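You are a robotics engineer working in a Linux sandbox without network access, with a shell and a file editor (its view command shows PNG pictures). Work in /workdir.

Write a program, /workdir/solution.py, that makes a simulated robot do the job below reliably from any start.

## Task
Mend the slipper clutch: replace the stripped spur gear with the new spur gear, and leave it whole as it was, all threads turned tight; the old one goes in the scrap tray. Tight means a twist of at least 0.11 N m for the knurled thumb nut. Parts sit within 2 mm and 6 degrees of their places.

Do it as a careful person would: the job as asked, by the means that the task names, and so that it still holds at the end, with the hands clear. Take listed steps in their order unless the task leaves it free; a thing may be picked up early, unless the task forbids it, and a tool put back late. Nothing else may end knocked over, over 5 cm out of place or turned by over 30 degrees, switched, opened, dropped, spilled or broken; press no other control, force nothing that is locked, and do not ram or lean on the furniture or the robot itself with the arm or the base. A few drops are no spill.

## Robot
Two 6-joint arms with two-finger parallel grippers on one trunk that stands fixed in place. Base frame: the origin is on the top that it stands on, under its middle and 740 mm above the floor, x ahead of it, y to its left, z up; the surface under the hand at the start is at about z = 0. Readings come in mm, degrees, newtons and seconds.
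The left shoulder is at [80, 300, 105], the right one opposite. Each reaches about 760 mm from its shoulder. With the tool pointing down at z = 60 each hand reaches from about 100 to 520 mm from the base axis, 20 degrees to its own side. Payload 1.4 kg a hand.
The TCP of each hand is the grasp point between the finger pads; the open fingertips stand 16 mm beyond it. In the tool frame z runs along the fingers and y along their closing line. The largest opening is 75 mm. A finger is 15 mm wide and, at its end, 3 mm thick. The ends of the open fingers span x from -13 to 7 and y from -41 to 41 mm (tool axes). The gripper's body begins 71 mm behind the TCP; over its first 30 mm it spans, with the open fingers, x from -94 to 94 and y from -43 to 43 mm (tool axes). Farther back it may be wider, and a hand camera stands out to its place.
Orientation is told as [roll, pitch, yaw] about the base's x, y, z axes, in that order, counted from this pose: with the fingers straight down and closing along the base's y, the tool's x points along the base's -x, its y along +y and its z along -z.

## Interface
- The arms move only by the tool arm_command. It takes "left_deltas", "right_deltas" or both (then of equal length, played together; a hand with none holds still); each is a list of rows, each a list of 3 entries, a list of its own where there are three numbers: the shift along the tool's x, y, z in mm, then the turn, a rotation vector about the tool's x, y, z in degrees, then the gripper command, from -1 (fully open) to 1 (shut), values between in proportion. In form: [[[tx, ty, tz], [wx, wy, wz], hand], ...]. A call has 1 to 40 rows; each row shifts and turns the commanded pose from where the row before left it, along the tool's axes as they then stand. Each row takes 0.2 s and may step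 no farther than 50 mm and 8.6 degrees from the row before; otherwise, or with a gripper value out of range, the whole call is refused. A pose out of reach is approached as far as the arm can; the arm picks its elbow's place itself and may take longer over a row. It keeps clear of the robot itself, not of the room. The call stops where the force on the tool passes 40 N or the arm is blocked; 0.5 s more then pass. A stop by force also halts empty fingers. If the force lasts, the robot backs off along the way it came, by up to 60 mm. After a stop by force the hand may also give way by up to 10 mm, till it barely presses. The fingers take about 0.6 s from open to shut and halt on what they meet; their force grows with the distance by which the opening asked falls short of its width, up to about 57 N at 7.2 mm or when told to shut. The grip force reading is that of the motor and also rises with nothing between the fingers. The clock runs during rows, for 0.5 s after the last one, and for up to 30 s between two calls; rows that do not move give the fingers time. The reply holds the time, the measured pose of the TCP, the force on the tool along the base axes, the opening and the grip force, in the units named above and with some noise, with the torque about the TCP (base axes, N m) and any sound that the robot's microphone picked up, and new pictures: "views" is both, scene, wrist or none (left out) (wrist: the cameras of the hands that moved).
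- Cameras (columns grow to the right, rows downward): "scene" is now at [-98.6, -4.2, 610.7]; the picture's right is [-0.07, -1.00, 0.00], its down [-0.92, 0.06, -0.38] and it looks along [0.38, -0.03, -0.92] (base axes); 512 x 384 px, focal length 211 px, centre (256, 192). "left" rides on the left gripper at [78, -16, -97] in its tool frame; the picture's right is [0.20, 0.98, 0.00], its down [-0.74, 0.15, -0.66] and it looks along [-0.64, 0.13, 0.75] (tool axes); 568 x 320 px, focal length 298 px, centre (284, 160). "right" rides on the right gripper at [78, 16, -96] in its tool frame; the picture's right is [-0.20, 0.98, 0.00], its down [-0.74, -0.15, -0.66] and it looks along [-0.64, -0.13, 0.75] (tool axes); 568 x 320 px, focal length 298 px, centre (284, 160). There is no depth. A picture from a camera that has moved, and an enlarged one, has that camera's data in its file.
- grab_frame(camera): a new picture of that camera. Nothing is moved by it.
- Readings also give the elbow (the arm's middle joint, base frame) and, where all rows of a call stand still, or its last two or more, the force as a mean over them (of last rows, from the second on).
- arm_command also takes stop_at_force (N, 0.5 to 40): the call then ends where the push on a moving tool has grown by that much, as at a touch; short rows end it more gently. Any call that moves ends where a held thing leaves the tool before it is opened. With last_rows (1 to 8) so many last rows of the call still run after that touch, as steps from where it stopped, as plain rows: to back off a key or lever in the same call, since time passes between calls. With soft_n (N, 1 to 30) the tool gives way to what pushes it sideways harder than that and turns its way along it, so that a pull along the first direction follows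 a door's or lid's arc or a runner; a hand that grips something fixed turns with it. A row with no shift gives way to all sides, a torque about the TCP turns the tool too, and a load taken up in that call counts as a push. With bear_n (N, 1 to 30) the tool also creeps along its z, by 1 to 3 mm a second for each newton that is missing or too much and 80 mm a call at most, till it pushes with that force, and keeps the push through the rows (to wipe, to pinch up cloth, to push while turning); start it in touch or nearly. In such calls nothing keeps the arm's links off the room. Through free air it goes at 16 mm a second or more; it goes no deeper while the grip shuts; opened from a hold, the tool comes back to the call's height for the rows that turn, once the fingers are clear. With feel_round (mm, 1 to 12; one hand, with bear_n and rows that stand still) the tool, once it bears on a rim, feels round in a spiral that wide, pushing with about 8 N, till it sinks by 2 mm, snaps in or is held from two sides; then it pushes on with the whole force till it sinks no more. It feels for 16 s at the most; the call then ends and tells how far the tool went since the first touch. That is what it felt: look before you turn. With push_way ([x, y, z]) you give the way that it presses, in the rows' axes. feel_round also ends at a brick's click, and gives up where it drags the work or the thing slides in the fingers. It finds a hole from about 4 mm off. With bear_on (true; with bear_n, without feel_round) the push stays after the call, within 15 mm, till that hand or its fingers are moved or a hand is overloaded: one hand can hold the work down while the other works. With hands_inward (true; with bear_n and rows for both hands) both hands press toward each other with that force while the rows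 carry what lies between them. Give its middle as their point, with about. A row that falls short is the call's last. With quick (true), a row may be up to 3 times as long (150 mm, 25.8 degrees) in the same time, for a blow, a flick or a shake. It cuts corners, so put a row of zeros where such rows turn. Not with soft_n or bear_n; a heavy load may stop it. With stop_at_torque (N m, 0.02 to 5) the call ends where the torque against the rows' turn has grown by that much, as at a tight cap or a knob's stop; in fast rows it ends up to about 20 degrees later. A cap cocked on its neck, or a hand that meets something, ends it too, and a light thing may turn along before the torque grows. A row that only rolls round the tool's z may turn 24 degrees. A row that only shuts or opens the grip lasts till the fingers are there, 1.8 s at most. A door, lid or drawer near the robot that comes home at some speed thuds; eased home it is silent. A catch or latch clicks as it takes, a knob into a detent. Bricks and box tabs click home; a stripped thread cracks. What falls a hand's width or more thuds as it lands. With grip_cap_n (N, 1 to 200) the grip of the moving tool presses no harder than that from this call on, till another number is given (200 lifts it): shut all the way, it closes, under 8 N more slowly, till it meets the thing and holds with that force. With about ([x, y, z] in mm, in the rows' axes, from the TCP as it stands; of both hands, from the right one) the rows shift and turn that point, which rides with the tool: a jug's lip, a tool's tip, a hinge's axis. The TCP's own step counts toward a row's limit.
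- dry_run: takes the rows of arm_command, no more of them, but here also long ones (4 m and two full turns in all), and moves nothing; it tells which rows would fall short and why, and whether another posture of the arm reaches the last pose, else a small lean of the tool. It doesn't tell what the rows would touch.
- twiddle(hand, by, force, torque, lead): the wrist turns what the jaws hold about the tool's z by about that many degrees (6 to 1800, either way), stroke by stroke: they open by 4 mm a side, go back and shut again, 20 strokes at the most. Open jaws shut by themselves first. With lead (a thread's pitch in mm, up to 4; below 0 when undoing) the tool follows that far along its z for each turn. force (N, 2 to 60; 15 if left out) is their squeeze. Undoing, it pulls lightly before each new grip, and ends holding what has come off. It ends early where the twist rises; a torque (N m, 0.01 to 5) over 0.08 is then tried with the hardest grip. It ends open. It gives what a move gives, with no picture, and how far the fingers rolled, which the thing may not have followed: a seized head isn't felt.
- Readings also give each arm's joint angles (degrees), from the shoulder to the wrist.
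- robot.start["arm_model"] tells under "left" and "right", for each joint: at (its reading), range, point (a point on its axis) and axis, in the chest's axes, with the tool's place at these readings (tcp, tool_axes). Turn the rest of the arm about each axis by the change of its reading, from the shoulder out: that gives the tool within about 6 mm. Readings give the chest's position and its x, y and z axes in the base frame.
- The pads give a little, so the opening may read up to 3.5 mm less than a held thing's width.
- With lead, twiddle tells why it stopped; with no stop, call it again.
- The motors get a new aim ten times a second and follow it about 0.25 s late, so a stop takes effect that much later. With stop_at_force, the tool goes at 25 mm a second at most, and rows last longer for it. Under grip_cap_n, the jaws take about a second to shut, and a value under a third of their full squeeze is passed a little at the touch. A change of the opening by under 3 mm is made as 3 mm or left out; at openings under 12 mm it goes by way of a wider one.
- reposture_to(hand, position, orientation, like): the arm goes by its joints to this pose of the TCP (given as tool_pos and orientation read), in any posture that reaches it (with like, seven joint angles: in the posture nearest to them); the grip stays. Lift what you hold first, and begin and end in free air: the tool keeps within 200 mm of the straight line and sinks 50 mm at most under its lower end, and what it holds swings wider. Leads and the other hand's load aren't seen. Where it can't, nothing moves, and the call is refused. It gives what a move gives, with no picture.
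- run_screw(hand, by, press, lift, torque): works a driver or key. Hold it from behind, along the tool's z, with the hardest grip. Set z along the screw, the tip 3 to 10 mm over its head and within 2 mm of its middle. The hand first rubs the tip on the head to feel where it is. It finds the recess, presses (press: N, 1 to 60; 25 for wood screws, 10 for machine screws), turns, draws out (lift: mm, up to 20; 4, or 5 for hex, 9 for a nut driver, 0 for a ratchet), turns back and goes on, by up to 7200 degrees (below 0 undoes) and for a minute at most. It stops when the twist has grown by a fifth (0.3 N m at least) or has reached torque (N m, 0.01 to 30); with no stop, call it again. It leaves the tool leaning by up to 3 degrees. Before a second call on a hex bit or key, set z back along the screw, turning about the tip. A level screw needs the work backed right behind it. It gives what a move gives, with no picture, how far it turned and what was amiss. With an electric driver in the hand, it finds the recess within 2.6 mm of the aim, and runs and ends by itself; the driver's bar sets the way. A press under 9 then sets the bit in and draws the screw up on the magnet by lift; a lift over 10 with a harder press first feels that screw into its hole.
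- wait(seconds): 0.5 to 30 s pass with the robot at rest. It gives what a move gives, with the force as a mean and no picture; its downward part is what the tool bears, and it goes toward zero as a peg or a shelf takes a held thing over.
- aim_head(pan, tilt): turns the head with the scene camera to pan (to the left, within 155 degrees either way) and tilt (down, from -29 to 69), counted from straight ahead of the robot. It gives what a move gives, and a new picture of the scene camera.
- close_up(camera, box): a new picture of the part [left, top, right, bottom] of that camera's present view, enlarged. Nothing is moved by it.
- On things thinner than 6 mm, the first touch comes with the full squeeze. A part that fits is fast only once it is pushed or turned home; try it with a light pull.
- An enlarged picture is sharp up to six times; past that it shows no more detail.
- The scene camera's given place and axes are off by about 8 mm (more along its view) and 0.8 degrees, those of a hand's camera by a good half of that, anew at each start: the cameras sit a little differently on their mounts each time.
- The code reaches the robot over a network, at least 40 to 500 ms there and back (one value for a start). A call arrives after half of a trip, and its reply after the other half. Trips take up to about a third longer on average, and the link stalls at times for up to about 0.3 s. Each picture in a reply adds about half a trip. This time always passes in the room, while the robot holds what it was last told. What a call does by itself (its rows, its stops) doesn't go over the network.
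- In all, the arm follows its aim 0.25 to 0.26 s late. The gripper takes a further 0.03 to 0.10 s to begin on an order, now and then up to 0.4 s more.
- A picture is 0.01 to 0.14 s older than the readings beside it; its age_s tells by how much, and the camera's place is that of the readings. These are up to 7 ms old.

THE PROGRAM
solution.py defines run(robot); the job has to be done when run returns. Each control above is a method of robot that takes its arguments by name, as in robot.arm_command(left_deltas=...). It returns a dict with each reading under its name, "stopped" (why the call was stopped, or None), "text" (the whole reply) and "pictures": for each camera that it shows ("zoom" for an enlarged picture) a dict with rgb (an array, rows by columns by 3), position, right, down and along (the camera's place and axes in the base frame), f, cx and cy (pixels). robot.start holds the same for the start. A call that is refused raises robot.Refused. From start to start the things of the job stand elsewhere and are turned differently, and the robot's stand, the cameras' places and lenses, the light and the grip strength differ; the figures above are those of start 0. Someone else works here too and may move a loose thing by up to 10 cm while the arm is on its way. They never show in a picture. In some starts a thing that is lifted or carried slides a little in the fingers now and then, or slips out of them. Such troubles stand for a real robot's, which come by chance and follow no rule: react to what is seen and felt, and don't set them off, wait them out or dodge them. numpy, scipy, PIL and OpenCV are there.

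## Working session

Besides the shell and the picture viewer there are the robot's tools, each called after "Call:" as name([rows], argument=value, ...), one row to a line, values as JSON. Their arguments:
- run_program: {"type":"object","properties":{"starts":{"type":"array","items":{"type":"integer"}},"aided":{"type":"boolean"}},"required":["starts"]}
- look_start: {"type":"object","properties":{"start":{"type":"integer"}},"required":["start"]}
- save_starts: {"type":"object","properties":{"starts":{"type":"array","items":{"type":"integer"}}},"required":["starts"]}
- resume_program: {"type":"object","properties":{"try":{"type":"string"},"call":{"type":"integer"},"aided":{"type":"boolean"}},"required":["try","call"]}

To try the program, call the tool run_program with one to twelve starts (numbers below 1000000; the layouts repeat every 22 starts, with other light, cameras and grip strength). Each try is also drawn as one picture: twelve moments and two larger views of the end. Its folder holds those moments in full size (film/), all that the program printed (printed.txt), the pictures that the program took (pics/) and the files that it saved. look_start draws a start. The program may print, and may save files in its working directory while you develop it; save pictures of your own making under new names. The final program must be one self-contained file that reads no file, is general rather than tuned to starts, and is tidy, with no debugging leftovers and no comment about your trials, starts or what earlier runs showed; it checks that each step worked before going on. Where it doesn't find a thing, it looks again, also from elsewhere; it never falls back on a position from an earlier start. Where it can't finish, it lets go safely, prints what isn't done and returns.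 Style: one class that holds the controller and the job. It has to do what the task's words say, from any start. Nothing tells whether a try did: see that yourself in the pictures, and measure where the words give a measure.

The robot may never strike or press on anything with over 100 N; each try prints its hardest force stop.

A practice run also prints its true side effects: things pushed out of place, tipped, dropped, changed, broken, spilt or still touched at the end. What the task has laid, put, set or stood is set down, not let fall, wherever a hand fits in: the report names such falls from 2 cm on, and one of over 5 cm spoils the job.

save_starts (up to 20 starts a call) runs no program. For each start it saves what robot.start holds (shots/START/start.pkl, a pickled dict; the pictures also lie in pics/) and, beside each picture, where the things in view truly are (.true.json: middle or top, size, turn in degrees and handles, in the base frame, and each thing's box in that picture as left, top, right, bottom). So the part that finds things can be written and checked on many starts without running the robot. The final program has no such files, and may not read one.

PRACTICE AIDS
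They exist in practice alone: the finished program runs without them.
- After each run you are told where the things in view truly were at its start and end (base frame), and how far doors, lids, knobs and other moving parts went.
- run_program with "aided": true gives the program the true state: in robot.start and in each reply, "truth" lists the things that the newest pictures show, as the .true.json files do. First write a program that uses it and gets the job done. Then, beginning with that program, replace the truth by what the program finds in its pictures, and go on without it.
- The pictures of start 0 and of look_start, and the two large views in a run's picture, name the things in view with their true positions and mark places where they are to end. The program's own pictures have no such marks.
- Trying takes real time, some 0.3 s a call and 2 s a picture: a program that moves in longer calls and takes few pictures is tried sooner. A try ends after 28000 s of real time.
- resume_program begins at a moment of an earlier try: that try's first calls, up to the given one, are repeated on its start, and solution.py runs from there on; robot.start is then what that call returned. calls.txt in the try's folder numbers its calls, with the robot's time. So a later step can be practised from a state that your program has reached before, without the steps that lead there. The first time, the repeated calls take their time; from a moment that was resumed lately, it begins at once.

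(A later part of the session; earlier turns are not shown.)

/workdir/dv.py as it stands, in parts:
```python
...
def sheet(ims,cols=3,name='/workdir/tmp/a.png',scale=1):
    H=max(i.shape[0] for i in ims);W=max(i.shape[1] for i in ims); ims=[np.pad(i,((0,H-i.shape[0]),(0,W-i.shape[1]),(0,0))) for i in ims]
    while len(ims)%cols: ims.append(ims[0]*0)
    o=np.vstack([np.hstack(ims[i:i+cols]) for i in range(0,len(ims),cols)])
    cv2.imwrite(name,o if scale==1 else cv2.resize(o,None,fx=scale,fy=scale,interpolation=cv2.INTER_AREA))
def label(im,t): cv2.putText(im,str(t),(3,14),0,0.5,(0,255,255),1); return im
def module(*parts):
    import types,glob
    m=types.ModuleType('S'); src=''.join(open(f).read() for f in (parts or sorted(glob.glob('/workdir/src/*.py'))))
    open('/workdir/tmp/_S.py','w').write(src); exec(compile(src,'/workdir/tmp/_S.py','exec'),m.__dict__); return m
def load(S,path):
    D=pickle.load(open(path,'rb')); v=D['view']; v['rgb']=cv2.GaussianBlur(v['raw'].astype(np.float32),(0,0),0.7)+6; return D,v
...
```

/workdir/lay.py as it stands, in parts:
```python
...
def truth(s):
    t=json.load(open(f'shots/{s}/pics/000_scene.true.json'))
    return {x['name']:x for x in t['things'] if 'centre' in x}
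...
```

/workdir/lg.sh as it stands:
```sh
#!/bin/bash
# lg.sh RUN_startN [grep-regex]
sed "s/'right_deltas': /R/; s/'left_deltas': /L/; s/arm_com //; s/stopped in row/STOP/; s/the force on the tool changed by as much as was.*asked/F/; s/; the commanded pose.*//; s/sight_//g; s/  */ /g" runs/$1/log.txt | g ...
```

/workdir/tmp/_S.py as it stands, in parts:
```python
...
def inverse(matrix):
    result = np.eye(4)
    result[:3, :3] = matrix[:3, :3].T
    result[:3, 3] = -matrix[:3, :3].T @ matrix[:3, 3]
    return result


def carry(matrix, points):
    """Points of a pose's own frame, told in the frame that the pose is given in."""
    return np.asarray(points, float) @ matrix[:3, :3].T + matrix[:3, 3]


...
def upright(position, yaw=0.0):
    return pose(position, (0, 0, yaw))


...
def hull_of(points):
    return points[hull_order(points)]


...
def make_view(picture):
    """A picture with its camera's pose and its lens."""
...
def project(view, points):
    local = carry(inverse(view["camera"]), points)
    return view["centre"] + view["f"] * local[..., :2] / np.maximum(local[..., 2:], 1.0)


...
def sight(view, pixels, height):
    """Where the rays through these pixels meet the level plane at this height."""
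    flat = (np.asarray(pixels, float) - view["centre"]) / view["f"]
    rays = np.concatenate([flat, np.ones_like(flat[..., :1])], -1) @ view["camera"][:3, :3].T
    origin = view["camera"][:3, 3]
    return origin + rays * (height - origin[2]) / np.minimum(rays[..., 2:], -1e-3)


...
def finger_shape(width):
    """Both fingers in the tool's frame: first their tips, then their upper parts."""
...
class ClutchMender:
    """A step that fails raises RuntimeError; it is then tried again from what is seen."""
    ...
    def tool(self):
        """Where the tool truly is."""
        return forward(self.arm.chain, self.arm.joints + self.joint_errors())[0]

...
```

```bash
cd /workdir && cat t20.py; echo ------; cat t24.py; echo -----; cat lay.py; cat dv.py; ls shots | head -50
```

```text
import dv, lay, pickle, numpy as np
m=dv.module(); globals().update({k:v for k,v in vars(m).items() if not k.startswith('__')})
np.set_printoptions(precision=1,suppress=True,linewidth=200)
class R: pass
def box(x,y,z,n=7): return np.array([(a,b,c) for a in np.linspace(*x,n) for b in np.linspace(*y,5) for c in np.linspace(*z,4)])
HAND=np.vstack([box((-94,94),(-43,43),(-101,-71)), box((-13,7),(-41,41),(-10,16)), box((-64,8),(-60,60),(-71,-55)), box((-80,0),(-35,35),(-220,-101))])
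for s in (0,5,11,16,18,21,1,4,10):
    r=R(); r.start=pickle.load(open(f'shots/{s}/start.pkl','rb')); j=ClutchMender(r); j.arm=j.arms[1]; arm=j.arm
    T=lay.truth(s); L=T['leaflet']; P=upright((*L['centre'][:2],0),L['yaw'])
    tent=np.array([(x,sg*96*(1-z/265),z) for x in np.linspace(-210,210,60) for z in np.linspace(0,265,45) for sg in (-1,1)]); tent=carry(P,tent)
    from scipy.spatial import cKDTree
    K=cKDTree(tent)
    d=lambda t: K.query(carry(t,HAND))[0].min()
    def tk(o,r=150,z=220,l=28): return tool_pose((*(arm.base+r*heading(o)),z),o,l)
    st=j.tool()
    direct=[d(between(st,tk(arm.home),u)) for u in np.linspace(0,1,8)]
    mid=st.copy(); mid[:2,3]=arm.base+150*heading(arm.home)
    rad=[d(between(st,mid,u)) for u in np.linspace(0,1,5)]+[d(between(mid,tk(arm.home),u)) for u in np.linspace(0,1,4)]
    print(s,L['size'],np.array(direct),np.array(rad),'swing',np.array([d(tk(o)) for o in range(0,70,10)]), j.reaches(tk(0)), j.joints_for(tk(0)))
print(arm.chain['range'])
------
import dv, lay, pickle, numpy as np, cv2
m=dv.module(); globals().update({k:v for k,v in vars(m).items() if not k.startswith('__')})
ims=[]
for s in (0,18,11):
    st=pickle.load(open(f'shots/{s}/start.pkl','rb')); L=lay.truth(s)['leaflet']; P=upright((*L['centre'][:2],0),L['yaw'])
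    for cam in ('scene','right'):
        v=make_view(st['pictures'][cam]); k=1.2 if cam=='right' else 1
        im=st['pictures'][cam]['rgb'][:,:,::-1].copy(); im=cv2.convertScaleAbs(im,alpha=min(2.5,130/im.mean()))
        if cam=='scene': im=cv2.resize(im[0:200,200:512],None,fx=2.2,fy=2.2,interpolation=cv2.INTER_CUBIC); tf=lambda p:(p-(200,0))*2.2
        else: im=cv2.resize(im,None,fx=k,fy=k); tf=lambda p:p*k
        for x in (-210,210):
            tri=carry(P,[(x,-96,0),(x,0,265),(x,96,0)])
            cv2.polylines(im,[np.clip(tf(project(v,tri)),-5000,5000).astype(np.int32)],True,(0,255,0),1)
        ims.append(dv.label(im,s))
dv.sheet(ims,2)
-----
import json,numpy as np
def truth(s):
    t=json.load(open(f'shots/{s}/pics/000_scene.true.json'))
    return {x['name']:x for x in t['things'] if 'centre' in x}
if __name__=='__main__':
  for s in range(22):
    T=truth(s); c=np.array(T['gear cover']['centre'][:2]); g=np.array(T['new spur gear']['centre'][:2]); b=np.array(T['peg block']['centre'][:2])
    tr=np.array(T['scrap tray']['centre'][:2]) if 'scrap tray' in T else np.array([7,-148])
    L=T['leaflet']; a=np.radians(L['yaw']); n=np.array([-np.sin(a),np.cos(a)])
    out=f'{s:2d} leaf {abs((c-np.array(L["centre"][:2]))@n)-96:.0f} '
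    for h,B in (('R',np.array([60,-300])),('L',np.array([60,300]))):
        out+=h+' '+' '.join(f'{nm}{np.linalg.norm(p-B):4.0f}/{np.degrees(np.arctan2(*(p-B)[::-1])):4.0f}' for nm,p in (('c',c),('t',tr),('g',g),('p1',b),('p2',2*b-g)))+' | '
    print(out)
# dev helpers for viewing fits
import cv2,numpy as np,pickle
def draw(S,view,shape,place,gain=None):
    im=view['rgb'][:,:,::-1]; im=cv2.convertScaleAbs(im,alpha=gain or min(2.5,130/im.mean()))
    marks=S.outline_marks(view,shape,place,6)
    if marks:
        off,tr=S.edge_offsets(view,marks,3); at=np.vstack([m[2] for m in marks])
        for a,o,t in zip(at,off,tr): cv2.circle(im,tuple(np.round(a*16).astype(int)),14,(0,255,0) if t>0.2 and abs(o)<1.6 else (255,0,255),-1,cv2.LINE_AA,4)
    for b in shape:
        if not b['steps']: cv2.polylines(im,[np.round(S.hull_of(S.project(view,S.carry(place,b['points'])))*16).astype(np.int32)],True,(0,255,255),1,cv2.LINE_AA,4)
    for h in view['hidden']: cv2.polylines(im,[np.round(h).astype(np.int32)],True,(0,128,255),1)
    return im
def sheet(ims,cols=3,name='/workdir/tmp/a.png',scale=1):
    H=max(i.shape[0] for i in ims);W=max(i.shape[1] for i in ims); ims=[np.pad(i,((0,H-i.shape[0]),(0,W-i.shape[1]),(0,0))) for i in ims]
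    while len(ims)%cols: ims.append(ims[0]*0)
    o=np.vstack([np.hstack(ims[i:i+cols]) for i in range(0,len(ims),cols)])
    cv2.imwrite(name,o if scale==1 else cv2.resize(o,None,fx=scale,fy=scale,interpolation=cv2.INTER_AREA))
def label(im,t): cv2.putText(im,str(t),(3,14),0,0.5,(0,255,255),1); return im
def module(*parts):
    import types,glob
    m=types.ModuleType('S'); src=''.join(open(f).read() for f in (parts or sorted(glob.glob('/workdir/src/*.py'))))
    open('/workdir/tmp/_S.py','w').write(src); exec(compile(src,'/workdir/tmp/_S.py','exec'),m.__dict__); return m
def load(S,path):
    D=pickle.load(open(path,'rb')); v=D['view']; v['rgb']=cv2.GaussianBlur(v['raw'].astype(np.float32),(0,0),0.7)+6; return D,v
def circles(S,v,place,rz,k=3,box=None):
    im=v['raw'][:,:,::-1]; im=cv2.resize(cv2.convertScaleAbs(im,alpha=min(2.5,130/im.mean())),None,fx=k,fy=k,interpolation=cv2.INTER_CUBIC)
    P=[]
    for r,z in rz:
        p=(S.project(v,S.carry(place,S.disc(r,z,z)[:48]))+.5)*k-.5; P.append(p)
        for q in p: cv2.circle(im,tuple(np.round(q*16).astype(int)),20,(0,0,255),-1,cv2.LINE_AA,4)
    P=np.vstack(P); a=np.maximum(P.min(0)-25,0).astype(int); b=(P.max(0)+25).astype(int); return im[a[1]:b[1],a[0]:b[0]]
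0
1
10
11
12
13
14
15
16
17
18
19
2
20
21
22
23
24
25
3
4
5
6
7
8
9
```

```bash
cd /workdir && ls runs | tail -30; ls runs/028_start45 | grep -v '^f[0-9]' ; W=200 ./lg.sh 028_start45 | awk -F'[][ ]' '$2>=140' | head -90
```

```text
026_start11
026_start16
026_start18
026_start21
026_start26
026_start28
026_start29
026_start31
026_start35
026_start36
026_start5
026_start8
027_start11
027_start16
027_start26
027_start35
027_start5
027_start8
028_start40
028_start43
028_start44
028_start45
028_start46
028_start47
028_start50
028_start51
028_start53
028_start54
028_start58
028_start59
calls.txt
ck_1060_recover.pkl
ck_1190_recover.pkl
ck_1323_recover.pkl
ck_1455_recover.pkl
ck_153_recover.pkl
ck_1587_recover.pkl
ck_15_cover.pkl
ck_283_recover.pkl
ck_415_recover.pkl
ck_53_nut.pkl
ck_545_recover.pkl
ck_674_recover.pkl
ck_802_recover.pkl
ck_932_recover.pkl
film
film.png
log.txt
map1.png
map10.png
map1009.png
map1032.png
map1113.png
map1136.png
map1159.png
map1247.png
map1271.png
map1294.png
map1378.png
map1403.png
map1426.png
map150.png
map1510.png
map1535.png
map1558.png
map1645.png
map1667.png
map1690.png
map208.png
map232.png
map255.png
map339.png
map362.png
map385.png
map4.png
map45.png
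map470.png
map493.png
map515.png
map600.png
map623.png
map646.png
map728.png
map751.png
map774.png
map857.png
map882.png
map905.png
map986.png
pics
printed.txt
solution.py
[140 278s] {R4} [311.2, -124.3, 126.3] [-1.5, -2.3, 134.3] F [1.3, 0.7, 0.8] T [0.04, 0.04, -0.03] w 29.6 0.1 
[141 284s] {R25} [313.1, -124.7, 130.1] [1.7, 2.2, -65.3] F [2.7, 1.3, 1.5] T [0.02, 0.02, 0.0] w 29.6 0.1 
[142 285s] {R1} [312.1, -126.1, 130.0] [1.8, 2.7, -65.4] F [2.9, 2.4, 0.3] T [-0.07, 0.0, -0.05] w 29.6 0.1 
[143 286s] {R1} [312.4, -126.5, 129.8] [1.7, 2.6, -65.4] F [0.6, 0.2, 0.9] T [0.01, 0.0, 0.01] w 29.6 0.0 
[144 286s] {R1} [312.5, -126.5, 129.8] [1.7, 2.6, -65.4] F [-0.8, 0.2, 0.2] T [-0.01, -0.02, 0.0] w 29.6 0.0 
[145 289s] {R6, 'grip_cap_n': 40} [313.0, -125.8, 131.1] [1.7, 2.6, -65.3] F [-0.4, 1.0, 0.3] T [-0.05, -0.02, -0.01] w 18.6 33.3 
[146 296s] {R29} [311.1, -124.0, 127.2] [-1.9, -2.6, 134.6] F [2.3, 1.0, 1.8] T [0.05, 0.01, -0.02] w 18.6 33.5 
[146 296s] >>> nut_is_loose
[147 296s] {R1} [311.7, -124.0, 130.7] [-2.0, -2.6, 134.6] F [-0.7, -0.6, -1.4] T [0.0, -0.02, -0.02] w 18.6 34.2 
[147 296s] <<< nut_is_loose True
[148 298s] {R2} [312.1, -123.3, 136.9] [-2.1, -2.6, 134.6] F [-1.3, -0.9, -0.5] T [0.02, -0.05, 0.01] w 18.6 34.0 
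[149 298s] f022 held<take_off share 0.98 moved [ 0.2 0.02 0.39 -0.6 0.35 0. ] at [ 0.1 -0.1 19. -20.4]
[149 298s] f023 held<take_off share 0.98 moved [ 0.1 0.09 0.56 -1.39 0.94 0. ] at [ 0.2 -0.2 18.8 -20.4]
[149 298s] >>> lay_aside thumb nut
[149 298s] >>> map_table
[150 299s] aim_hea {'pan': 0, 'tilt': 62} [312.2, -123.3, 136.9] [-2.2, -2.6, 134.6] F [0.1, -1.1, -0.7] T [0.02, 0.01, -0.01] w 18.6 33.4 
[150 299s] <<< map_table True
[151 299s] dry_run {R23} ['every row is in reach']
[152 302s] {R25} [237.1, -142.1, 150.0] [-0.7, -2.8, 120.7] F [0.8, 0.8, 0.7] T [-0.03, 0.03, 0.04] w 0.0 14.7 STOP 7 (right hand): the held thing left the tool
[152 302s] !!! lay_aside the thumb nut slipped out of the fingers
[153 304s] TRUTH knurled thumb nut ([315.0, -131.0, 115.0], -50.0, 0) -> ([181.0, -239.0, 10.0], -45.0, 90)
[153 304s] {R4} [237.0, -142.3, 149.9] [-0.7, -2.9, 120.6] F [0.3, 1.2, 0.4] T [0.01, 0.01, 0.02] w 14.0 0.1 
[153 304s] CHECKPOINT recover
[153 304s] >>> recover thumb nut
[154 305s] {R4} [237.0, -142.4, 149.9] [-0.7, -2.8, 120.6] F [-0.1, -0.1, -0.3] T [0.0, -0.03, 0.03] w 75.0 0.2 
[154 305s] >>> seek_again thumb nut
[155 305s] dry_run {R11} ['every row is in reach']
[156 309s] {R16} [184.3, -189.1, 148.8] [2.6, -1.9, 41.1] F [0.3, 0.1, -0.3] T [-0.02, 0.01, 0.0] w 75.0 0.1 
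[156 309s] >>> seek thumb nut
[159 309s] f024 seek<seek_again share 0.00 moved [0. 0. 0. 0. 0. 0.] at [ 347.3 -155.8 0. -0. ]
[164 309s] f025 seek<seek_again share 0.44 moved [ 1.72 -2.47 -1.21 -0. -0. 0. ] at [ 173.7 -241.7 -1.2 0. ]
[172 309s] <<< seek None
[173 309s] dry_run {R9} ['every row is in reach']
[174 316s] {R13} [238.9, -212.0, 149.0] [-0.1, -3.3, 90.8] F [-2.2, -1.0, -0.8] T [0.04, -0.02, -0.03] w 75.0 0.0 
[174 316s] >>> seek thumb nut
[188 316s] <<< seek None
[189 316s] dry_run {R12} ['every row is in reach']
[190 324s] {R20} [168.0, -131.3, 150.9] [3.2, 0.9, -8.8] F [0.6, -0.2, 0.9] T [0.0, 0.01, 0.02] w 75.0 0.1 
[190 324s] >>> seek thumb nut
[194 324s] f026 seek<seek_again share 0.27 moved [ 6. -0.99 -6.63 0.01 0.02 0. ] at [ 177.9 -245.6 -6.6 -0. ]
[204 324s] <<< seek None
[205 324s] dry_run {R12} ['every row is in reach']
[206 331s] {R16} [142.8, -166.9, 220.6] [1.7, -29.6, 57.0] F [-0.7, -1.4, -1.5] T [-0.01, -0.06, 0.01] w 75.0 0.0 
[207 334s] {R9} [217.7, -293.6, 221.8] [1.9, -29.8, 1.4] F [-0.3, 1.2, -0.7] T [-0.02, 0.0, -0.05] w 75.0 0.2 
[207 334s] >>> map_table
[208 335s] aim_hea {'pan': 0, 'tilt': 62} [217.8, -294.0, 221.8] [1.8, -29.8, 1.3] F [-0.8, 1.1, -0.3] T [-0.01, -0.03, 0.0] w 75.0 0.1 
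[208 335s] <<< map_table True
[208 335s] >>> seek thumb nut
[210 335s] f027 seek<seek_in_scene share 0.29 moved [ 0.1 -1.65 -0.21 0.01 -0. 0. ] at [ 181.3 -230.3 -0.2 0. ]
[229 335s] <<< seek None
[230 344s] {L6} [210.5, 297.7, 220.4] [0.0, -28.2, -0.6] F [-0.2, 1.4, -0.1] T [0.01, -0.04, -0.02] w 75.0 0.1 
[231 345s] {R2} [218.0, -294.1, 221.8] [1.8, -29.8, 1.2] F [-0.5, 0.4, 0.1] T [0.01, -0.02, -0.02] w 75.0 0.1 
[231 345s] >>> map_table
[232 346s] aim_hea {'pan': -30, 'tilt': 55} [218.0, -294.1, 221.8] [1.8, -29.8, 1.2] F [0.2, 0.6, -0.8] T [0.0, -0.04, -0.04] w 75.0 0.0 
[232 346s] <<< map_table True
[232 346s] >>> seek thumb nut
[234 346s] f028 seek<seek_in_scene share 0.33 moved [ 0.79 -2. 0.86 0.01 -0.01 -0. ] at [ 192.5 -238.4 0.8 -0. ]
[254 346s] <<< seek None
[254 346s] >>> map_table
[255 357s] aim_hea {'pan': 30, 'tilt': 55} [218.0, -294.1, 221.9] [1.8, -29.8, 1.2] F [-0.6, 1.2, 0.2] T [0.01, 0.03, 0.0] w 75.0 0.0 
[255 357s] <<< map_table True
[255 357s] >>> seek thumb nut
[282 357s] <<< seek None
[282 357s] !!! seek_again the thumb nut is not to be found
[282 357s] !!! recover the thumb nut is not to be found
[283 369s] {R6} [186.8, -205.6, 220.0] [1.5, -29.7, 36.0] F [0.0, 0.0, 0.1] T [-0.02, -0.02, -0.03] w 75.0 0.1 
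[283 369s] CHECKPOINT recover
[283 369s] >>> recover thumb nut
[284 370s] {R4} [186.6, -205.3, 220.0] [1.5, -29.7, 36.1] F [0.0, -0.2, -0.1] T [0.0, -0.04, 0.01] w 75.0 0.0 
[284 370s] >>> seek_again thumb nut
[285 370s] dry_run {R7} ['every row is in reach']
[286 372s] {R6} [185.6, -186.8, 148.2] [2.5, -2.0, 41.0] F [-1.1, -1.3, -1.9] T [0.01, -0.01, 0.04] w 75.0 0.1 
[286 372s] >>> seek thumb nut
[289 372s] f029 seek<seek_again share 0.00 moved [0. 0. 0. 0. 0. 0.] at [ 348.3 -155.3 0. -0. ]
[296 372s] f030 seek<seek_again share 0.35 moved [ 1.31 -2.7 0.22 0. -0. 0. ] at [ 173.3 -241.9 0.2 0. ]
[303 372s] <<< seek None
[304 372s] dry_run {R9} ['every row is in reach']
[305 379s] {R13} [240.8, -213.8, 147.9] [0.0, -3.1, 90.9] F [-1.8, -1.5, -1.0] T [-0.01, -0.03, 0.01] w 75.0 0.0 
[305 379s] >>> seek thumb nut
[319 379s] <<< seek None
[320 379s] dry_run {R12} ['every row is in reach']
[321 387s] {R20} [168.6, -130.9, 150.1] [3.0, 1.1, -8.8] F [1.0, -0.2, -0.4] T [0.0, -0.02, 0.01] w 75.0 0.1 
[321 387s] >>> seek thumb nut
[325 387s] f031 seek<seek_again share 0.25 moved [ 2.59 -4.16 -7.97 -0. 0.04 -0. ] at [ 175.1 -249.1 -8. 0. ]
[335 387s] <<< seek None
[336 387s] dry_run {R12} ['every row is in reach']
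[337 395s] {R16} [142.7, -166.9, 220.0] [1.7, -29.7, 57.1] F [1.4, -0.2, 2.5] T [-0.05, 0.08, 0.06] w 75.0 0.1 
[338 397s] {R8} [216.4, -294.4, 221.7] [1.9, -30.0, 1.4] F [0.1, 1.5, 0.8] T [0.0, -0.02, -0.02] w 75.0 0.0 
[338 397s] >>> map_table
[339 398s] aim_hea {'pan': 0, 'tilt': 62} [216.4, -294.5, 221.6] [1.8, -29.9, 1.4] F [-0.2, 0.9, 0.4] T [0.02, 0.0, 0.01] w 75.0 0.0 
```

```bash
cd /workdir && python3 fits.py runs/028_start45 3 22-30; cat fits.py
```

```text
import sys,cv2,glob,dv
d=sys.argv[1]; cols=int(sys.argv[2]); ims=[]
for n in sys.argv[3:]:
    if '-' in n and n.replace('-','').isdigit(): a,b=map(int,n.split('-')); fs=[f'{d}/f{i:03d}.jpg' for i in range(a,b+1)]
    elif n.isdigit(): fs=[f'{d}/f{int(n):03d}.jpg']
    else: fs=sorted(glob.glob(f'{d}/{n}.png'))
    for f in fs:
        im=cv2.imread(f)
        if im is None: continue
        if f.endswith('png'): im=dv.label(cv2.convertScaleAbs(im,alpha=min(2.5,130/im.mean())),f.split('/')[-1][:-4])
        ims.append(im)
dv.sheet(ims,cols)
```

View /workdir/tmp/a.png

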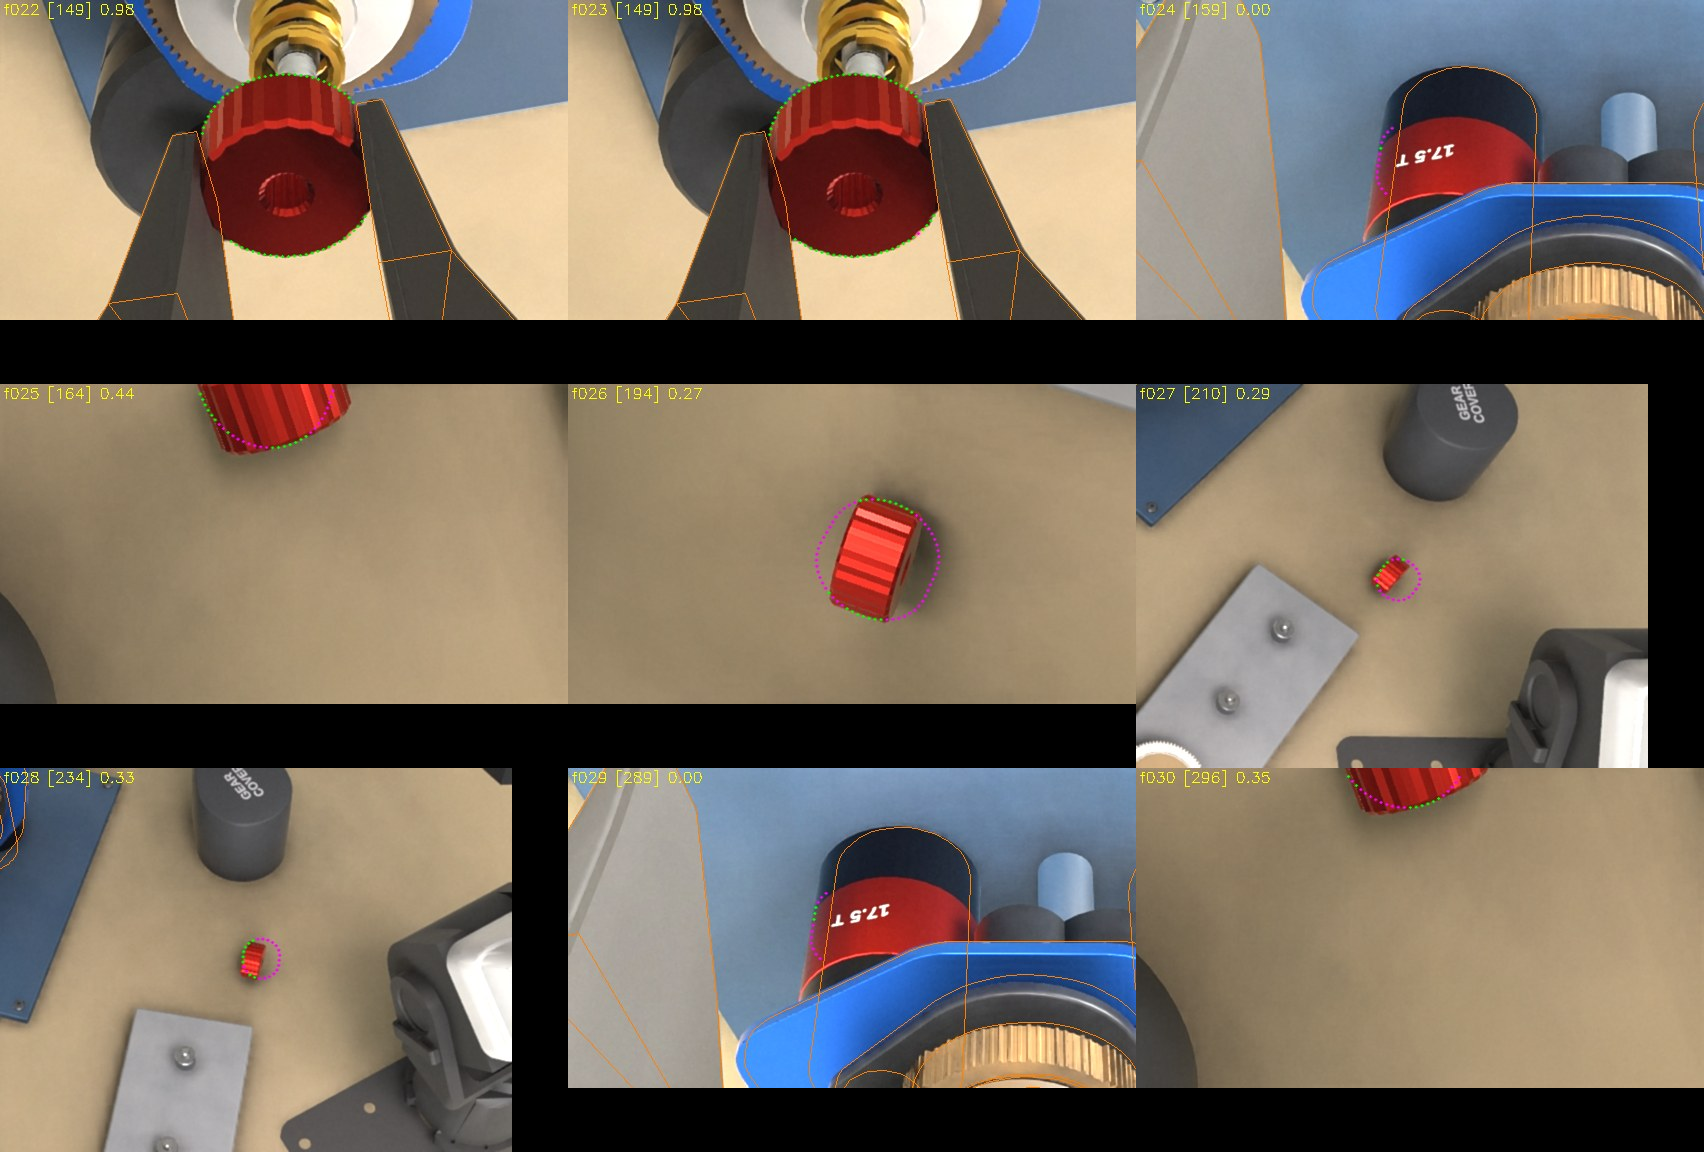

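```bash
cd /workdir && for d in runs/02[4-8]_*; do grep -E -A3 "left the tool|slipped out" $d/log.txt 2>/dev/null | grep -E "TRUTH|left the tool" | sed "s/'right_deltas': /R/; s/'left_deltas': /L/; s/F \[.*w / w /" | cut -c1-190 | sed "s|^|${d#runs/} |" | head -4; done
```

```text
024_start0 [162 333s] arm_com {L21} [254.6, 306.3, 47.0] [1.1, -3.5, 1.8]  w the measured one']
024_start11 [252 497s] arm_com {L29} [325.4, 351.2, 119.1] [1.1, -4.2, 8.8]  w the measured one']
024_start11 [438 882s] arm_com {L23} [180.7, -18.8, 124.5] [2.3, -0.1, -135.7]  w the measured one']
024_start19 [298 633s] arm_com {R29} [215.7, -259.6, 155.2] [-0.8, 3.0, 11.4]  w the measured one']
025_start0 [287 487s] arm_com {L29} [320.9, 347.6, 115.5] [0.9, -3.2, 10.6]  w the measured one']
025_start12 [308 538s] arm_com {R25} [235.8, -71.9, 35.5] [0.1, 3.6, 50.9]  w the measured one']
025_start18 [253 448s] arm_com {L23} [267.6, 217.4, 152.1] [0.0, 1.3, -25.2]  w the measured one']
026_start16 [185 395s] arm_com {L22} [185.8, 149.6, 151.2] [-2.2, 4.7, -51.8]  w the measured one']
026_start16 [186 397s] TRUTH slipper spring ([187.0, 4.0, 99.0], -135.0, 0) -> ([92.0, 131.0, 7.0], -137.0, 0)
026_start16 [242 476s] arm_com {L14} [138.3, 163.2, 49.6] [-3.3, 11.0, -61.9]  w the measured one']
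026_start16 [243 478s] TRUTH slipper plate ([187.0, 4.0, 86.0], -135.0, 0) -> ([124.0, 154.0, 6.0], -134.0, 0)
026_start8 [40 71s] arm_com {R20} [239.3, -223.1, 164.2] [0.2, -0.1, -38.5]  w the measured one']
026_start8 [41 73s] TRUTH gear cover ([355.0, -171.0, 92.0], -45.0, 0) -> ([261.0, -211.0, 29.0], -44.0, 0)
028_start45 [152 302s] arm_com {R25} [237.1, -142.1, 150.0] [-0.7, -2.8, 120.7]  w the measured one']
028_start45 [153 304s] TRUTH knurled thumb nut ([315.0, -131.0, 115.0], -50.0, 0) -> ([181.0, -239.0, 10.0], -45.0, 90)
028_start53 [298 512s] arm_com {R22} [303.0, -367.5, 150.1] [1.4, 2.2, -16.6]  w the measured one']
028_start53 [299 513s] TRUTH slipper spring ([345.0, -384.0, 7.0], -85.0, 0) -> ([375.0, -358.0, 7.0], -24.0, 180)
```

```bash
cd /workdir && cat > t25.py <<'E'
import dv, lay, pickle, numpy as np, cv2
ims=[]
for s in range(22):
    st=pickle.load(open(f'shots/{s}/start.pkl','rb')); T=lay.truth(s); L=T['leaflet']
    print(s,L['centre'],L['yaw'],L['size'],'R',np.round(st['right_tool_pos']),np.round(st['right_orientation']),'L',np.round(st['left_tool_pos']),np.round(st['left_orientation']))
    if s in (0,18,5,21,11,16):
        im=st['pictures']['scene']['rgb'][:,:,::-1].copy(); im=cv2.convertScaleAbs(im,alpha=min(2.5,130/im.mean()))
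        ims.append(dv.label(cv2.resize(im[0:260,200:512],None,fx=1.9,fy=1.9,interpolation=cv2.INTER_CUBIC),s))
dv.sheet(ims,3)
E
python3 t25.py
```

```text
0 [465.0, -81.0, 133.0] -146.0 [420.0, 193.0, 265.0] R [ 307. -299.  131.] [-0.  0. -0.] L [399. 298. 118.] [-0. -0.  0.]
1 [509.0, 35.0, 133.0] -48.0 [420.0, 193.0, 265.0] R [ 399. -298.  131.] [ 0. -0. -0.] L [306. 298. 140.] [-0.  0.  0.]
2 [534.0, -76.0, 133.0] -37.0 [420.0, 193.0, 265.0] R [ 398. -298.  131.] [ 0. -0. -0.] L [388. 220. 135.] [-0.  0. -0.]
3 [505.0, -9.0, 133.0] -54.0 [420.0, 193.0, 265.0] R [ 399. -298.  131.] [ 0. -0. -0.] L [307. 298. 131.] [-0.  0.  0.]
4 [551.0, -6.0, 133.0] -38.0 [420.0, 193.0, 265.0] R [ 398. -298.  131.] [ 0.  0. -0.] L [388. 220. 132.] [-0.  0. -0.]
5 [419.0, -44.0, 133.0] -137.0 [420.0, 193.0, 265.0] R [ 308. -298.  130.] [ 0. -0. -0.] L [398. 298. 133.] [-0. -0.  0.]
6 [472.0, 39.0, 133.0] -29.0 [420.0, 193.0, 265.0] R [ 398. -298.  131.] [ 0.  0. -0.] L [388. 220. 133.] [-0.  0. -0.]
7 [507.0, -7.0, 133.0] -40.0 [420.0, 193.0, 265.0] R [ 399. -298.  131.] [ 0. -0. -0.] L [387. 220. 141.] [-0.  0. -0.]
8 [490.0, -3.0, 133.0] -48.0 [420.0, 193.0, 265.0] R [ 398. -298.  131.] [ 0. -0.  0.] L [387. 220. 144.] [ 0.  0. -0.]
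9 [561.0, 26.0, 133.0] -53.0 [420.0, 193.0, 265.0] R [ 397. -298.  131.] [ 0.  0. -0.] L [307. 298. 134.] [-0.  0.  0.]
10 [497.0, -14.0, 133.0] -63.0 [420.0, 193.0, 265.0] R [ 399. -298.  130.] [ 0. -0.  0.] L [306. 298. 131.] [-0.  0.  0.]
11 [424.0, -103.0, 133.0] -116.0 [420.0, 193.0, 265.0] R [ 306. -298.  181.] [  0. -28.  -0.] L [400. 298. 114.] [-0. -0.  0.]
12 [592.0, -110.0, 133.0] -52.0 [420.0, 193.0, 265.0] R [ 397. -298.  132.] [ 0.  0. -0.] L [389. 219. 132.] [-0. -0. -0.]
13 [564.0, -51.0, 133.0] -39.0 [420.0, 193.0, 265.0] R [ 398. -298.  131.] [ 0. -0. -0.] L [390. 219. 131.] [-0. -0. -0.]
14 [590.0, -23.0, 133.0] -26.0 [420.0, 193.0, 265.0] R [ 399. -298.  131.] [ 0. -0. -0.] L [386. 220. 145.] [-0.  0. -0.]
15 [534.0, 62.0, 133.0] -52.0 [420.0, 193.0, 265.0] R [ 398. -298.  131.] [ 0. -0. -0.] L [307. 298. 134.] [-0.  0.  0.]
16 [443.0, -119.0, 133.0] -123.0 [420.0, 193.0, 265.0] R [ 307. -298.  181.] [  0. -29.  -0.] L [397. 298. 144.] [-0.  0.  0.]
17 [514.0, -2.0, 133.0] -35.0 [420.0, 193.0, 265.0] R [ 399. -298.  131.] [ 0. -0. -0.] L [387. 220. 144.] [-0.  0. -0.]
18 [453.0, -72.0, 133.0] -132.0 [420.0, 193.0, 265.0] R [ 398. -299.  181.] [  0. -29.  -0.] L [398. 298. 138.] [-0.  0.  0.]
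19 [517.0, -6.0, 133.0] -54.0 [420.0, 193.0, 265.0] R [ 398. -298.  130.] [ 0.  0. -0.] L [298. 242. 147.] [-0.  0. -0.]
20 [552.0, 54.0, 133.0] -40.0 [420.0, 193.0, 265.0] R [ 400. -298.  131.] [ 0. -1.  0.] L [308. 298. 124.] [-0. -0.  0.]
21 [435.0, -72.0, 133.0] -147.0 [420.0, 193.0, 265.0] R [ 307. -298.  131.] [ 0.  0. -0.] L [399. 298. 125.] [-0. -0.  0.]
```

View /workdir/tmp/a.png

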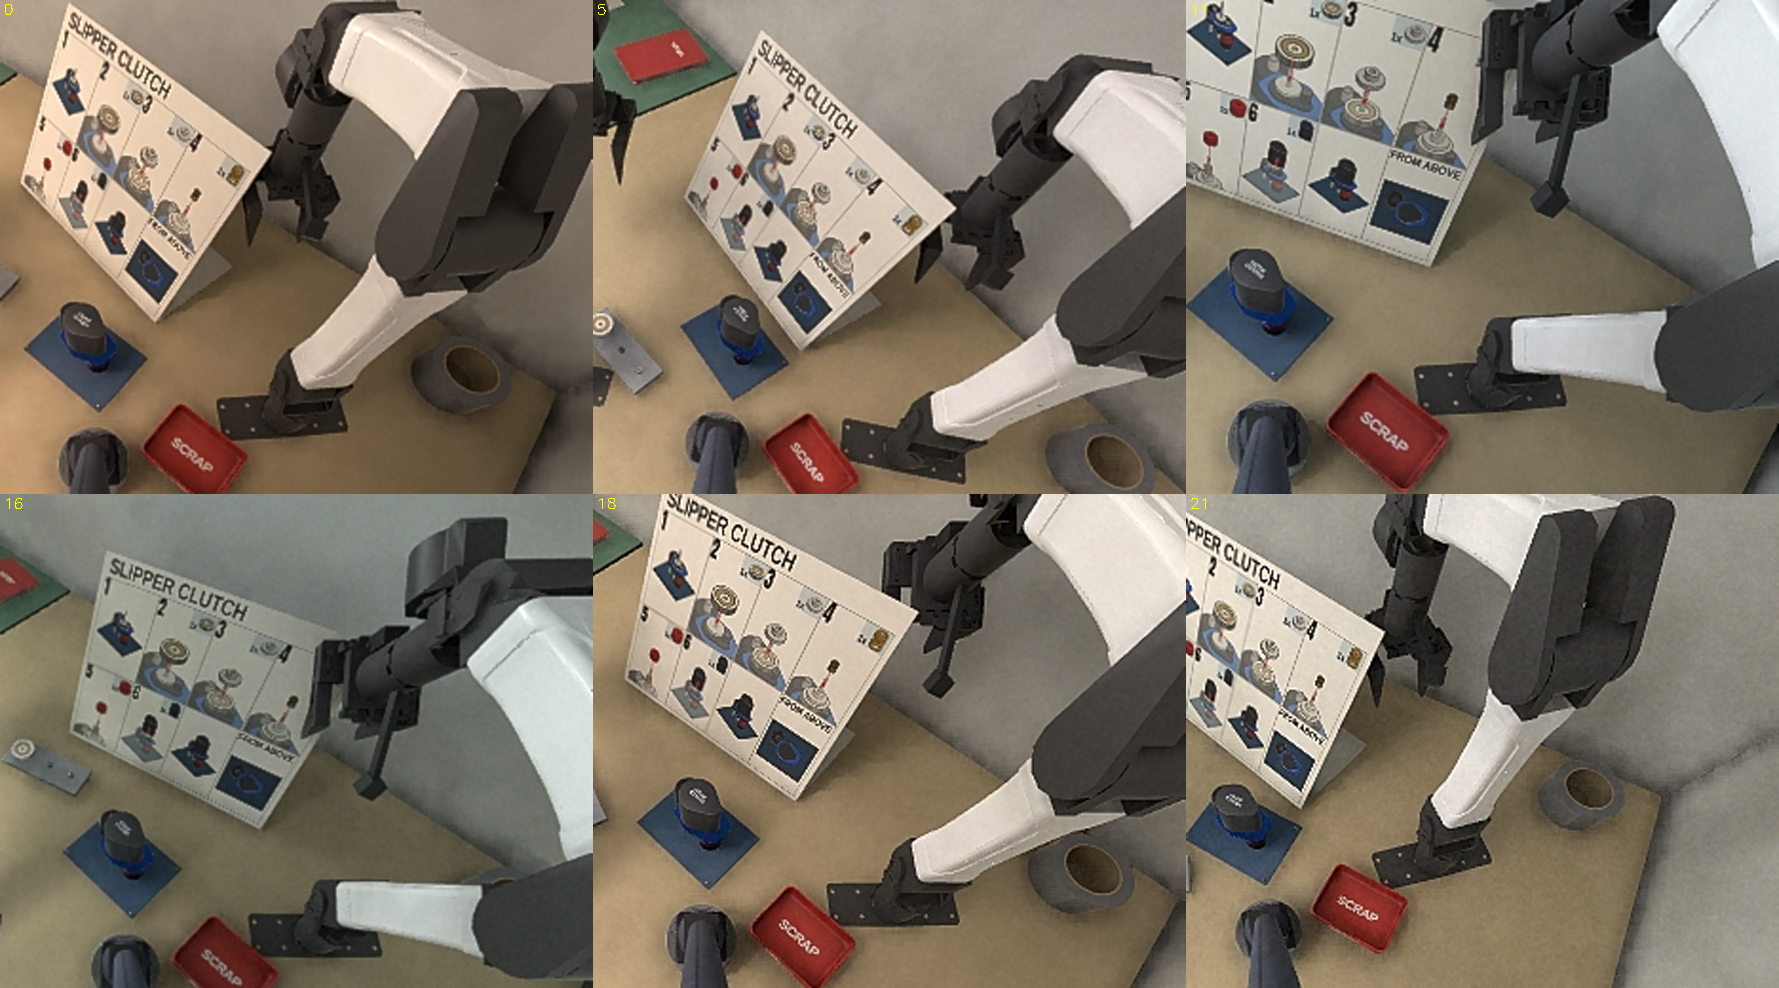

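```bash
cd /workdir && cat > t26.py <<'E'
import dv, lay, pickle, numpy as np, cv2
m=dv.module(); globals().update({k:v for k,v in vars(m).items() if not k.startswith('__')})
np.set_printoptions(precision=0,suppress=True,linewidth=200)
pts={0:dict(tl=(70,3),tr=(271,155),br=(157,320),bl=(21,190),foot=(231,267)),5:dict(tl=(761-593,31),tr=(955-593,209),br=(805-593,350),bl=(684-593,199),foot=(879-593,301)),18:dict(tr=(918-593,612-494),br=(797-593,799-494),bl=(624-593,678-494),foot=(855-593,735-494)),21:dict(tr=(1385-1186,632-494),br=(1303-1186,807-494),foot=(1366-1186,746-494))}
for s,P in pts.items():
    st=pickle.load(open(f'shots/{s}/start.pkl','rb')); L=lay.truth(s)['leaflet']; F=upright((*L['centre'][:2],0),L['yaw']); v=make_view(st['pictures']['scene'])
    print(s,{k:carry(inverse(F),sight(v,np.array(p)/1.9+(200,0),265 if k[0]=='t' else 0)) for k,p in P.items()})
E
python3 t26.py; for d in runs/02[5-8]_start{0,18,44,40,21,5,43,11,16}; do [ -d $d ] && echo $d $(grep TRUTH $d/log.txt | grep leaflet | cut -c1-120); done
```

```text
0 {'tl': array([-179.,   23.,  265.]), 'tr': array([220.,  29., 265.]), 'br': array([ 215., -103.,    0.]), 'bl': array([-177., -126.,    0.]), 'foot': array([214.,  75.,   0.])}
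5 {'tl': array([-195.,   47.,  265.]), 'tr': array([219.,  42., 265.]), 'br': array([218., -94.,   0.]), 'bl': array([-201.,  -99.,    0.]), 'foot': array([211.,  89.,  -0.])}
18 {'tr': array([211.,  62., 265.]), 'br': array([216., -89.,   0.]), 'bl': array([-213., -102.,    0.]), 'foot': array([214.,  96.,   0.])}
21 {'tr': array([201.,  62., 265.]), 'br': array([203., -82.,   0.]), 'foot': array([200., 102.,   0.])}
runs/025_start0
runs/025_start18 [193 377s] TRUTH leaflet ([453.0, -72.0, 133.0], -132.0, 0) -> ([422.0, -59.0, 133.0], -140.0, 0) [196 381s] TRUTH leaflet ([422.0, -59.0, 133.0], -140.0, 0) -> ([424.0, -47.0, 133.0], -145.0, 0) [237 431s] TRUTH leaflet ([424.0, -47.0, 133.0], -145.0, 0) -> ([440.0, -94.0, 133.0], -133.0, 0)
runs/026_start18 [198 374s] TRUTH leaflet ([453.0, -72.0, 133.0], -132.0, 0) -> ([419.0, -59.0, 133.0], -141.0, 0) [364 553s] TRUTH leaflet ([419.0, -59.0, 133.0], -141.0, 0) -> ([423.0, -68.0, 133.0], -139.0, 0) [366 555s] TRUTH leaflet ([423.0, -68.0, 133.0], -139.0, 0) -> ([427.0, -72.0, 133.0], -139.0, 0) [377 562s] TRUTH leaflet ([427.0, -72.0, 133.0], -139.0, 0) -> ([448.0, -80.0, 133.0], -135.0, 0)
runs/028_start44 [209 417s] TRUTH leaflet ([465.0, -81.0, 133.0], -146.0, 0) -> ([458.0, -76.0, 133.0], -147.0, 0)
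runs/028_start40 [195 402s] TRUTH leaflet ([453.0, -72.0, 133.0], -132.0, 0) -> ([419.0, -60.0, 133.0], -141.0, 0)
runs/025_start21 [200 376s] TRUTH leaflet ([435.0, -72.0, 133.0], -147.0, 0) -> ([436.0, -69.0, 133.0], -152.0, 0) [238 419s] TRUTH leaflet ([436.0, -69.0, 133.0], -152.0, 0) -> ([454.0, -120.0, 133.0], -139.0, 0)
runs/026_start21
runs/025_start5 [189 389s] TRUTH leaflet ([419.0, -44.0, 133.0], -137.0, 0) -> ([424.0, -36.0, 133.0], -141.0, 0) [230 443s] TRUTH leaflet ([424.0, -36.0, 133.0], -141.0, 0) -> ([441.0, -83.0, 133.0], -129.0, 0) [338 537s] TRUTH leaflet ([441.0, -83.0, 133.0], -129.0, 0) -> ([502.0, -108.0, 133.0], -118.0, 0) [380 568s] TRUTH leaflet ([502.0, -108.0, 133.0], -118.0, 0) -> ([623.0, -119.0, 144.0], -135.0, 9) [383 573s] TRUTH leaflet ([623.0, -119.0, 144.0], -135.0, 9) -> ([607.0, -105.0, 133.0], -135.0, 0) [427 609s] TRUTH leaflet ([607.0, -105.0, 133.0], -135.0, 0) -> ([695.0, -16.0, 133.0], -135.0, 0) [428 611s] TRUTH leaflet ([695.0, -16.0, 133.0], -135.0, 0) -> ([697.0, -14.0, 133.0], -135.0, 0) [453 640s] TRUTH leaflet ([697.0, -14.0, 133.0], -135.0, 0) -> ([721.0, 9.0, 133.0], -135.0, 0)
runs/026_start5
runs/027_start5
runs/028_start43
runs/026_start11
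runs/027_start11
runs/025_start16
runs/026_start16
runs/027_start16
```

```bash
cd /workdir && cat > t27.py <<'E'
import dv, lay, pickle, numpy as np, cv2
m=dv.module(); globals().update({k:v for k,v in vars(m).items() if not k.startswith('__')})
class R: pass
ims=[]
for s,a in ((18,1),(16,1),(0,1),(2,0),(6,0),(9,1)):
    r=R(); r.start=st=pickle.load(open(f'shots/{s}/start.pkl','rb')); j=ClutchMender(r); j.arm=j.arms[a]; v=j.scene
    T=j.tool(); c=project(v,carry(T,(0,0,-80))); x0,y0=np.clip(c-(60,55),0,(392,270)).astype(int); k=5
    im=st['pictures']['scene']['rgb'][:,:,::-1].astype(np.float32); im=(255*(im/255)**0.55).astype(np.uint8)
    im=cv2.resize(im[y0:y0+110,x0:x0+120],None,fx=k,fy=k,interpolation=cv2.INTER_CUBIC); tf=lambda p:((p+.5-(x0,y0))*k).astype(np.int32)
    cv2.polylines(im,[tf(project(v,carry(T,[(x,y,-71) for x,y in ((-94,-43),(94,-43),(94,43),(-94,43))])))],True,(0,255,0),1)
    for b in finger_shape(75): cv2.polylines(im,[tf(hull_of(project(v,carry(T,b['points']))))],True,(0,128,255),1)
    ims.append(dv.label(im,s))
dv.sheet(ims,3)
E
python3 t27.py
```

```text
(no output)
```

View /workdir/tmp/a.png

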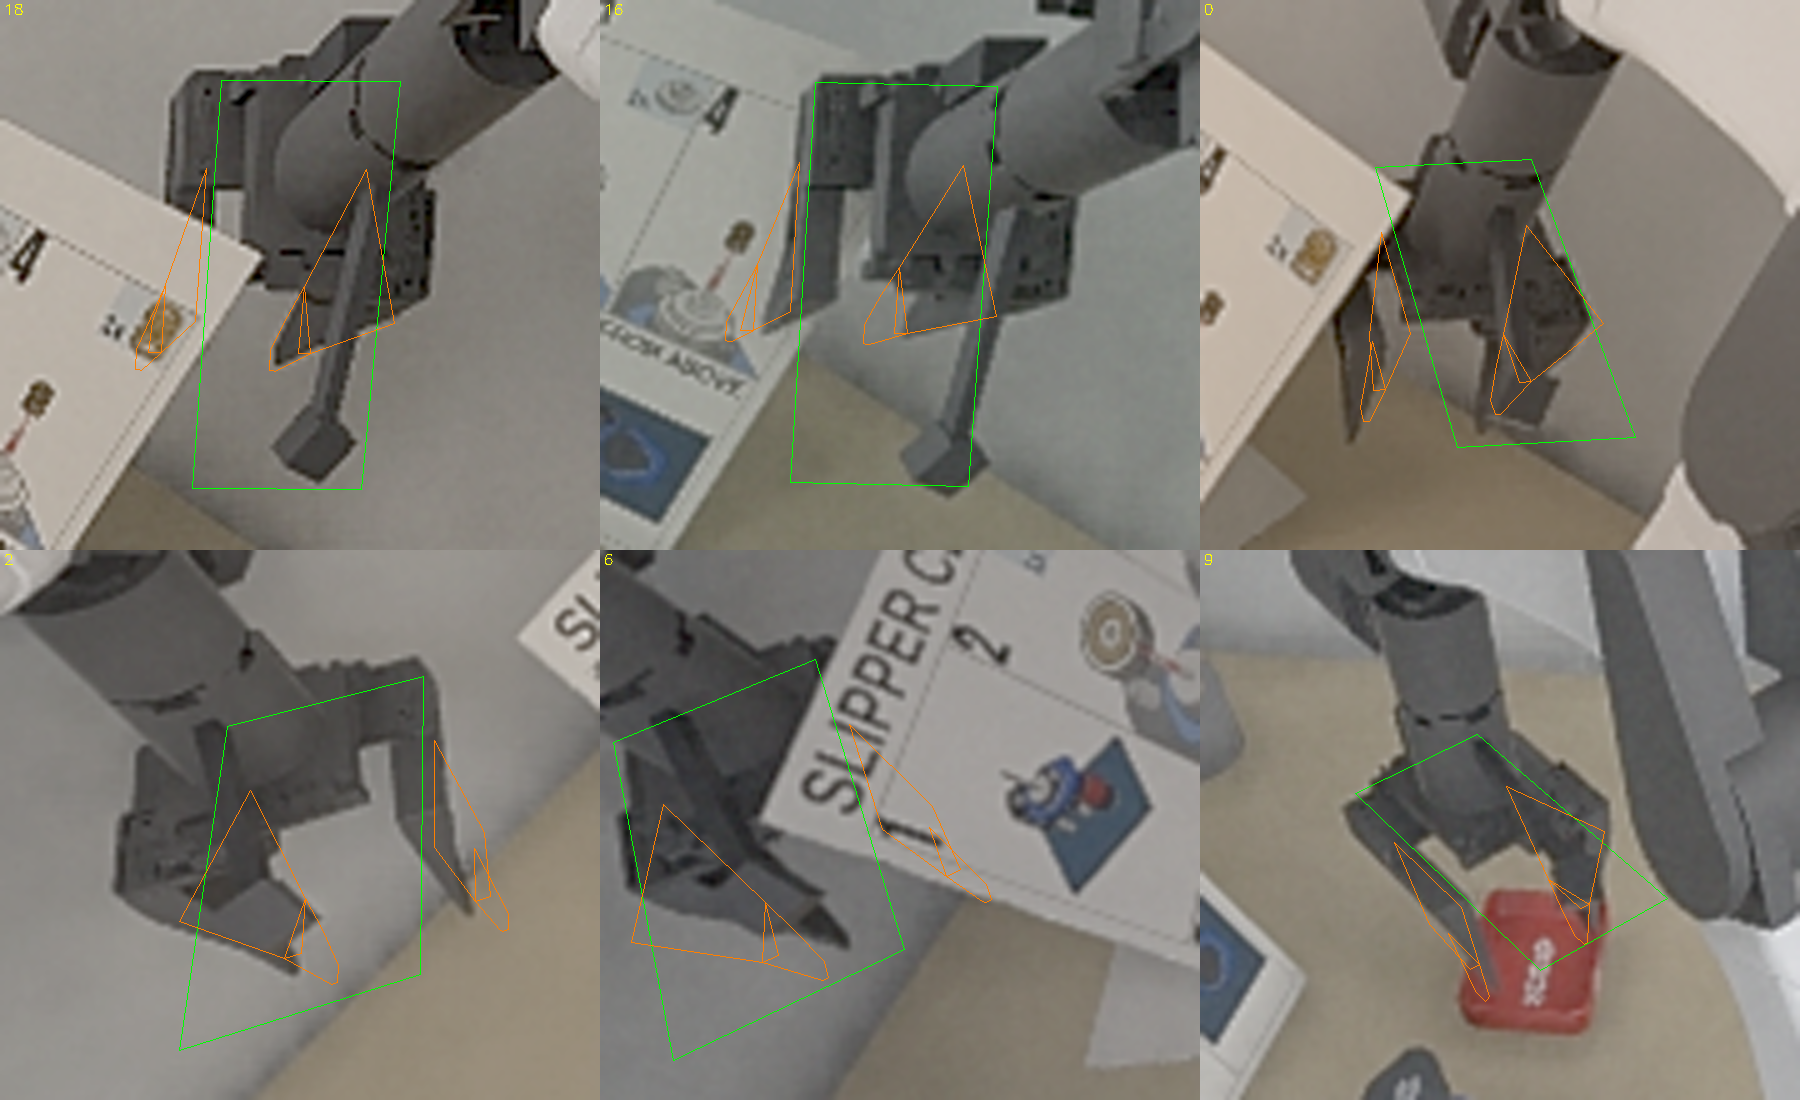

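```bash
cd /workdir && cat > t28.py <<'E'
import dv, lay, pickle, numpy as np, cv2
ims=[]
for s in (6,2,19,17,1,18):
    st=pickle.load(open(f'shots/{s}/start.pkl','rb'))
    im=st['pictures']['scene']['rgb'][:,:,::-1].copy(); im=cv2.convertScaleAbs(im,alpha=min(2.5,130/im.mean()))
    ims.append(dv.label(im,s))
dv.sheet(ims,3)
E
python3 t28.py
```

```text
(no output)
```

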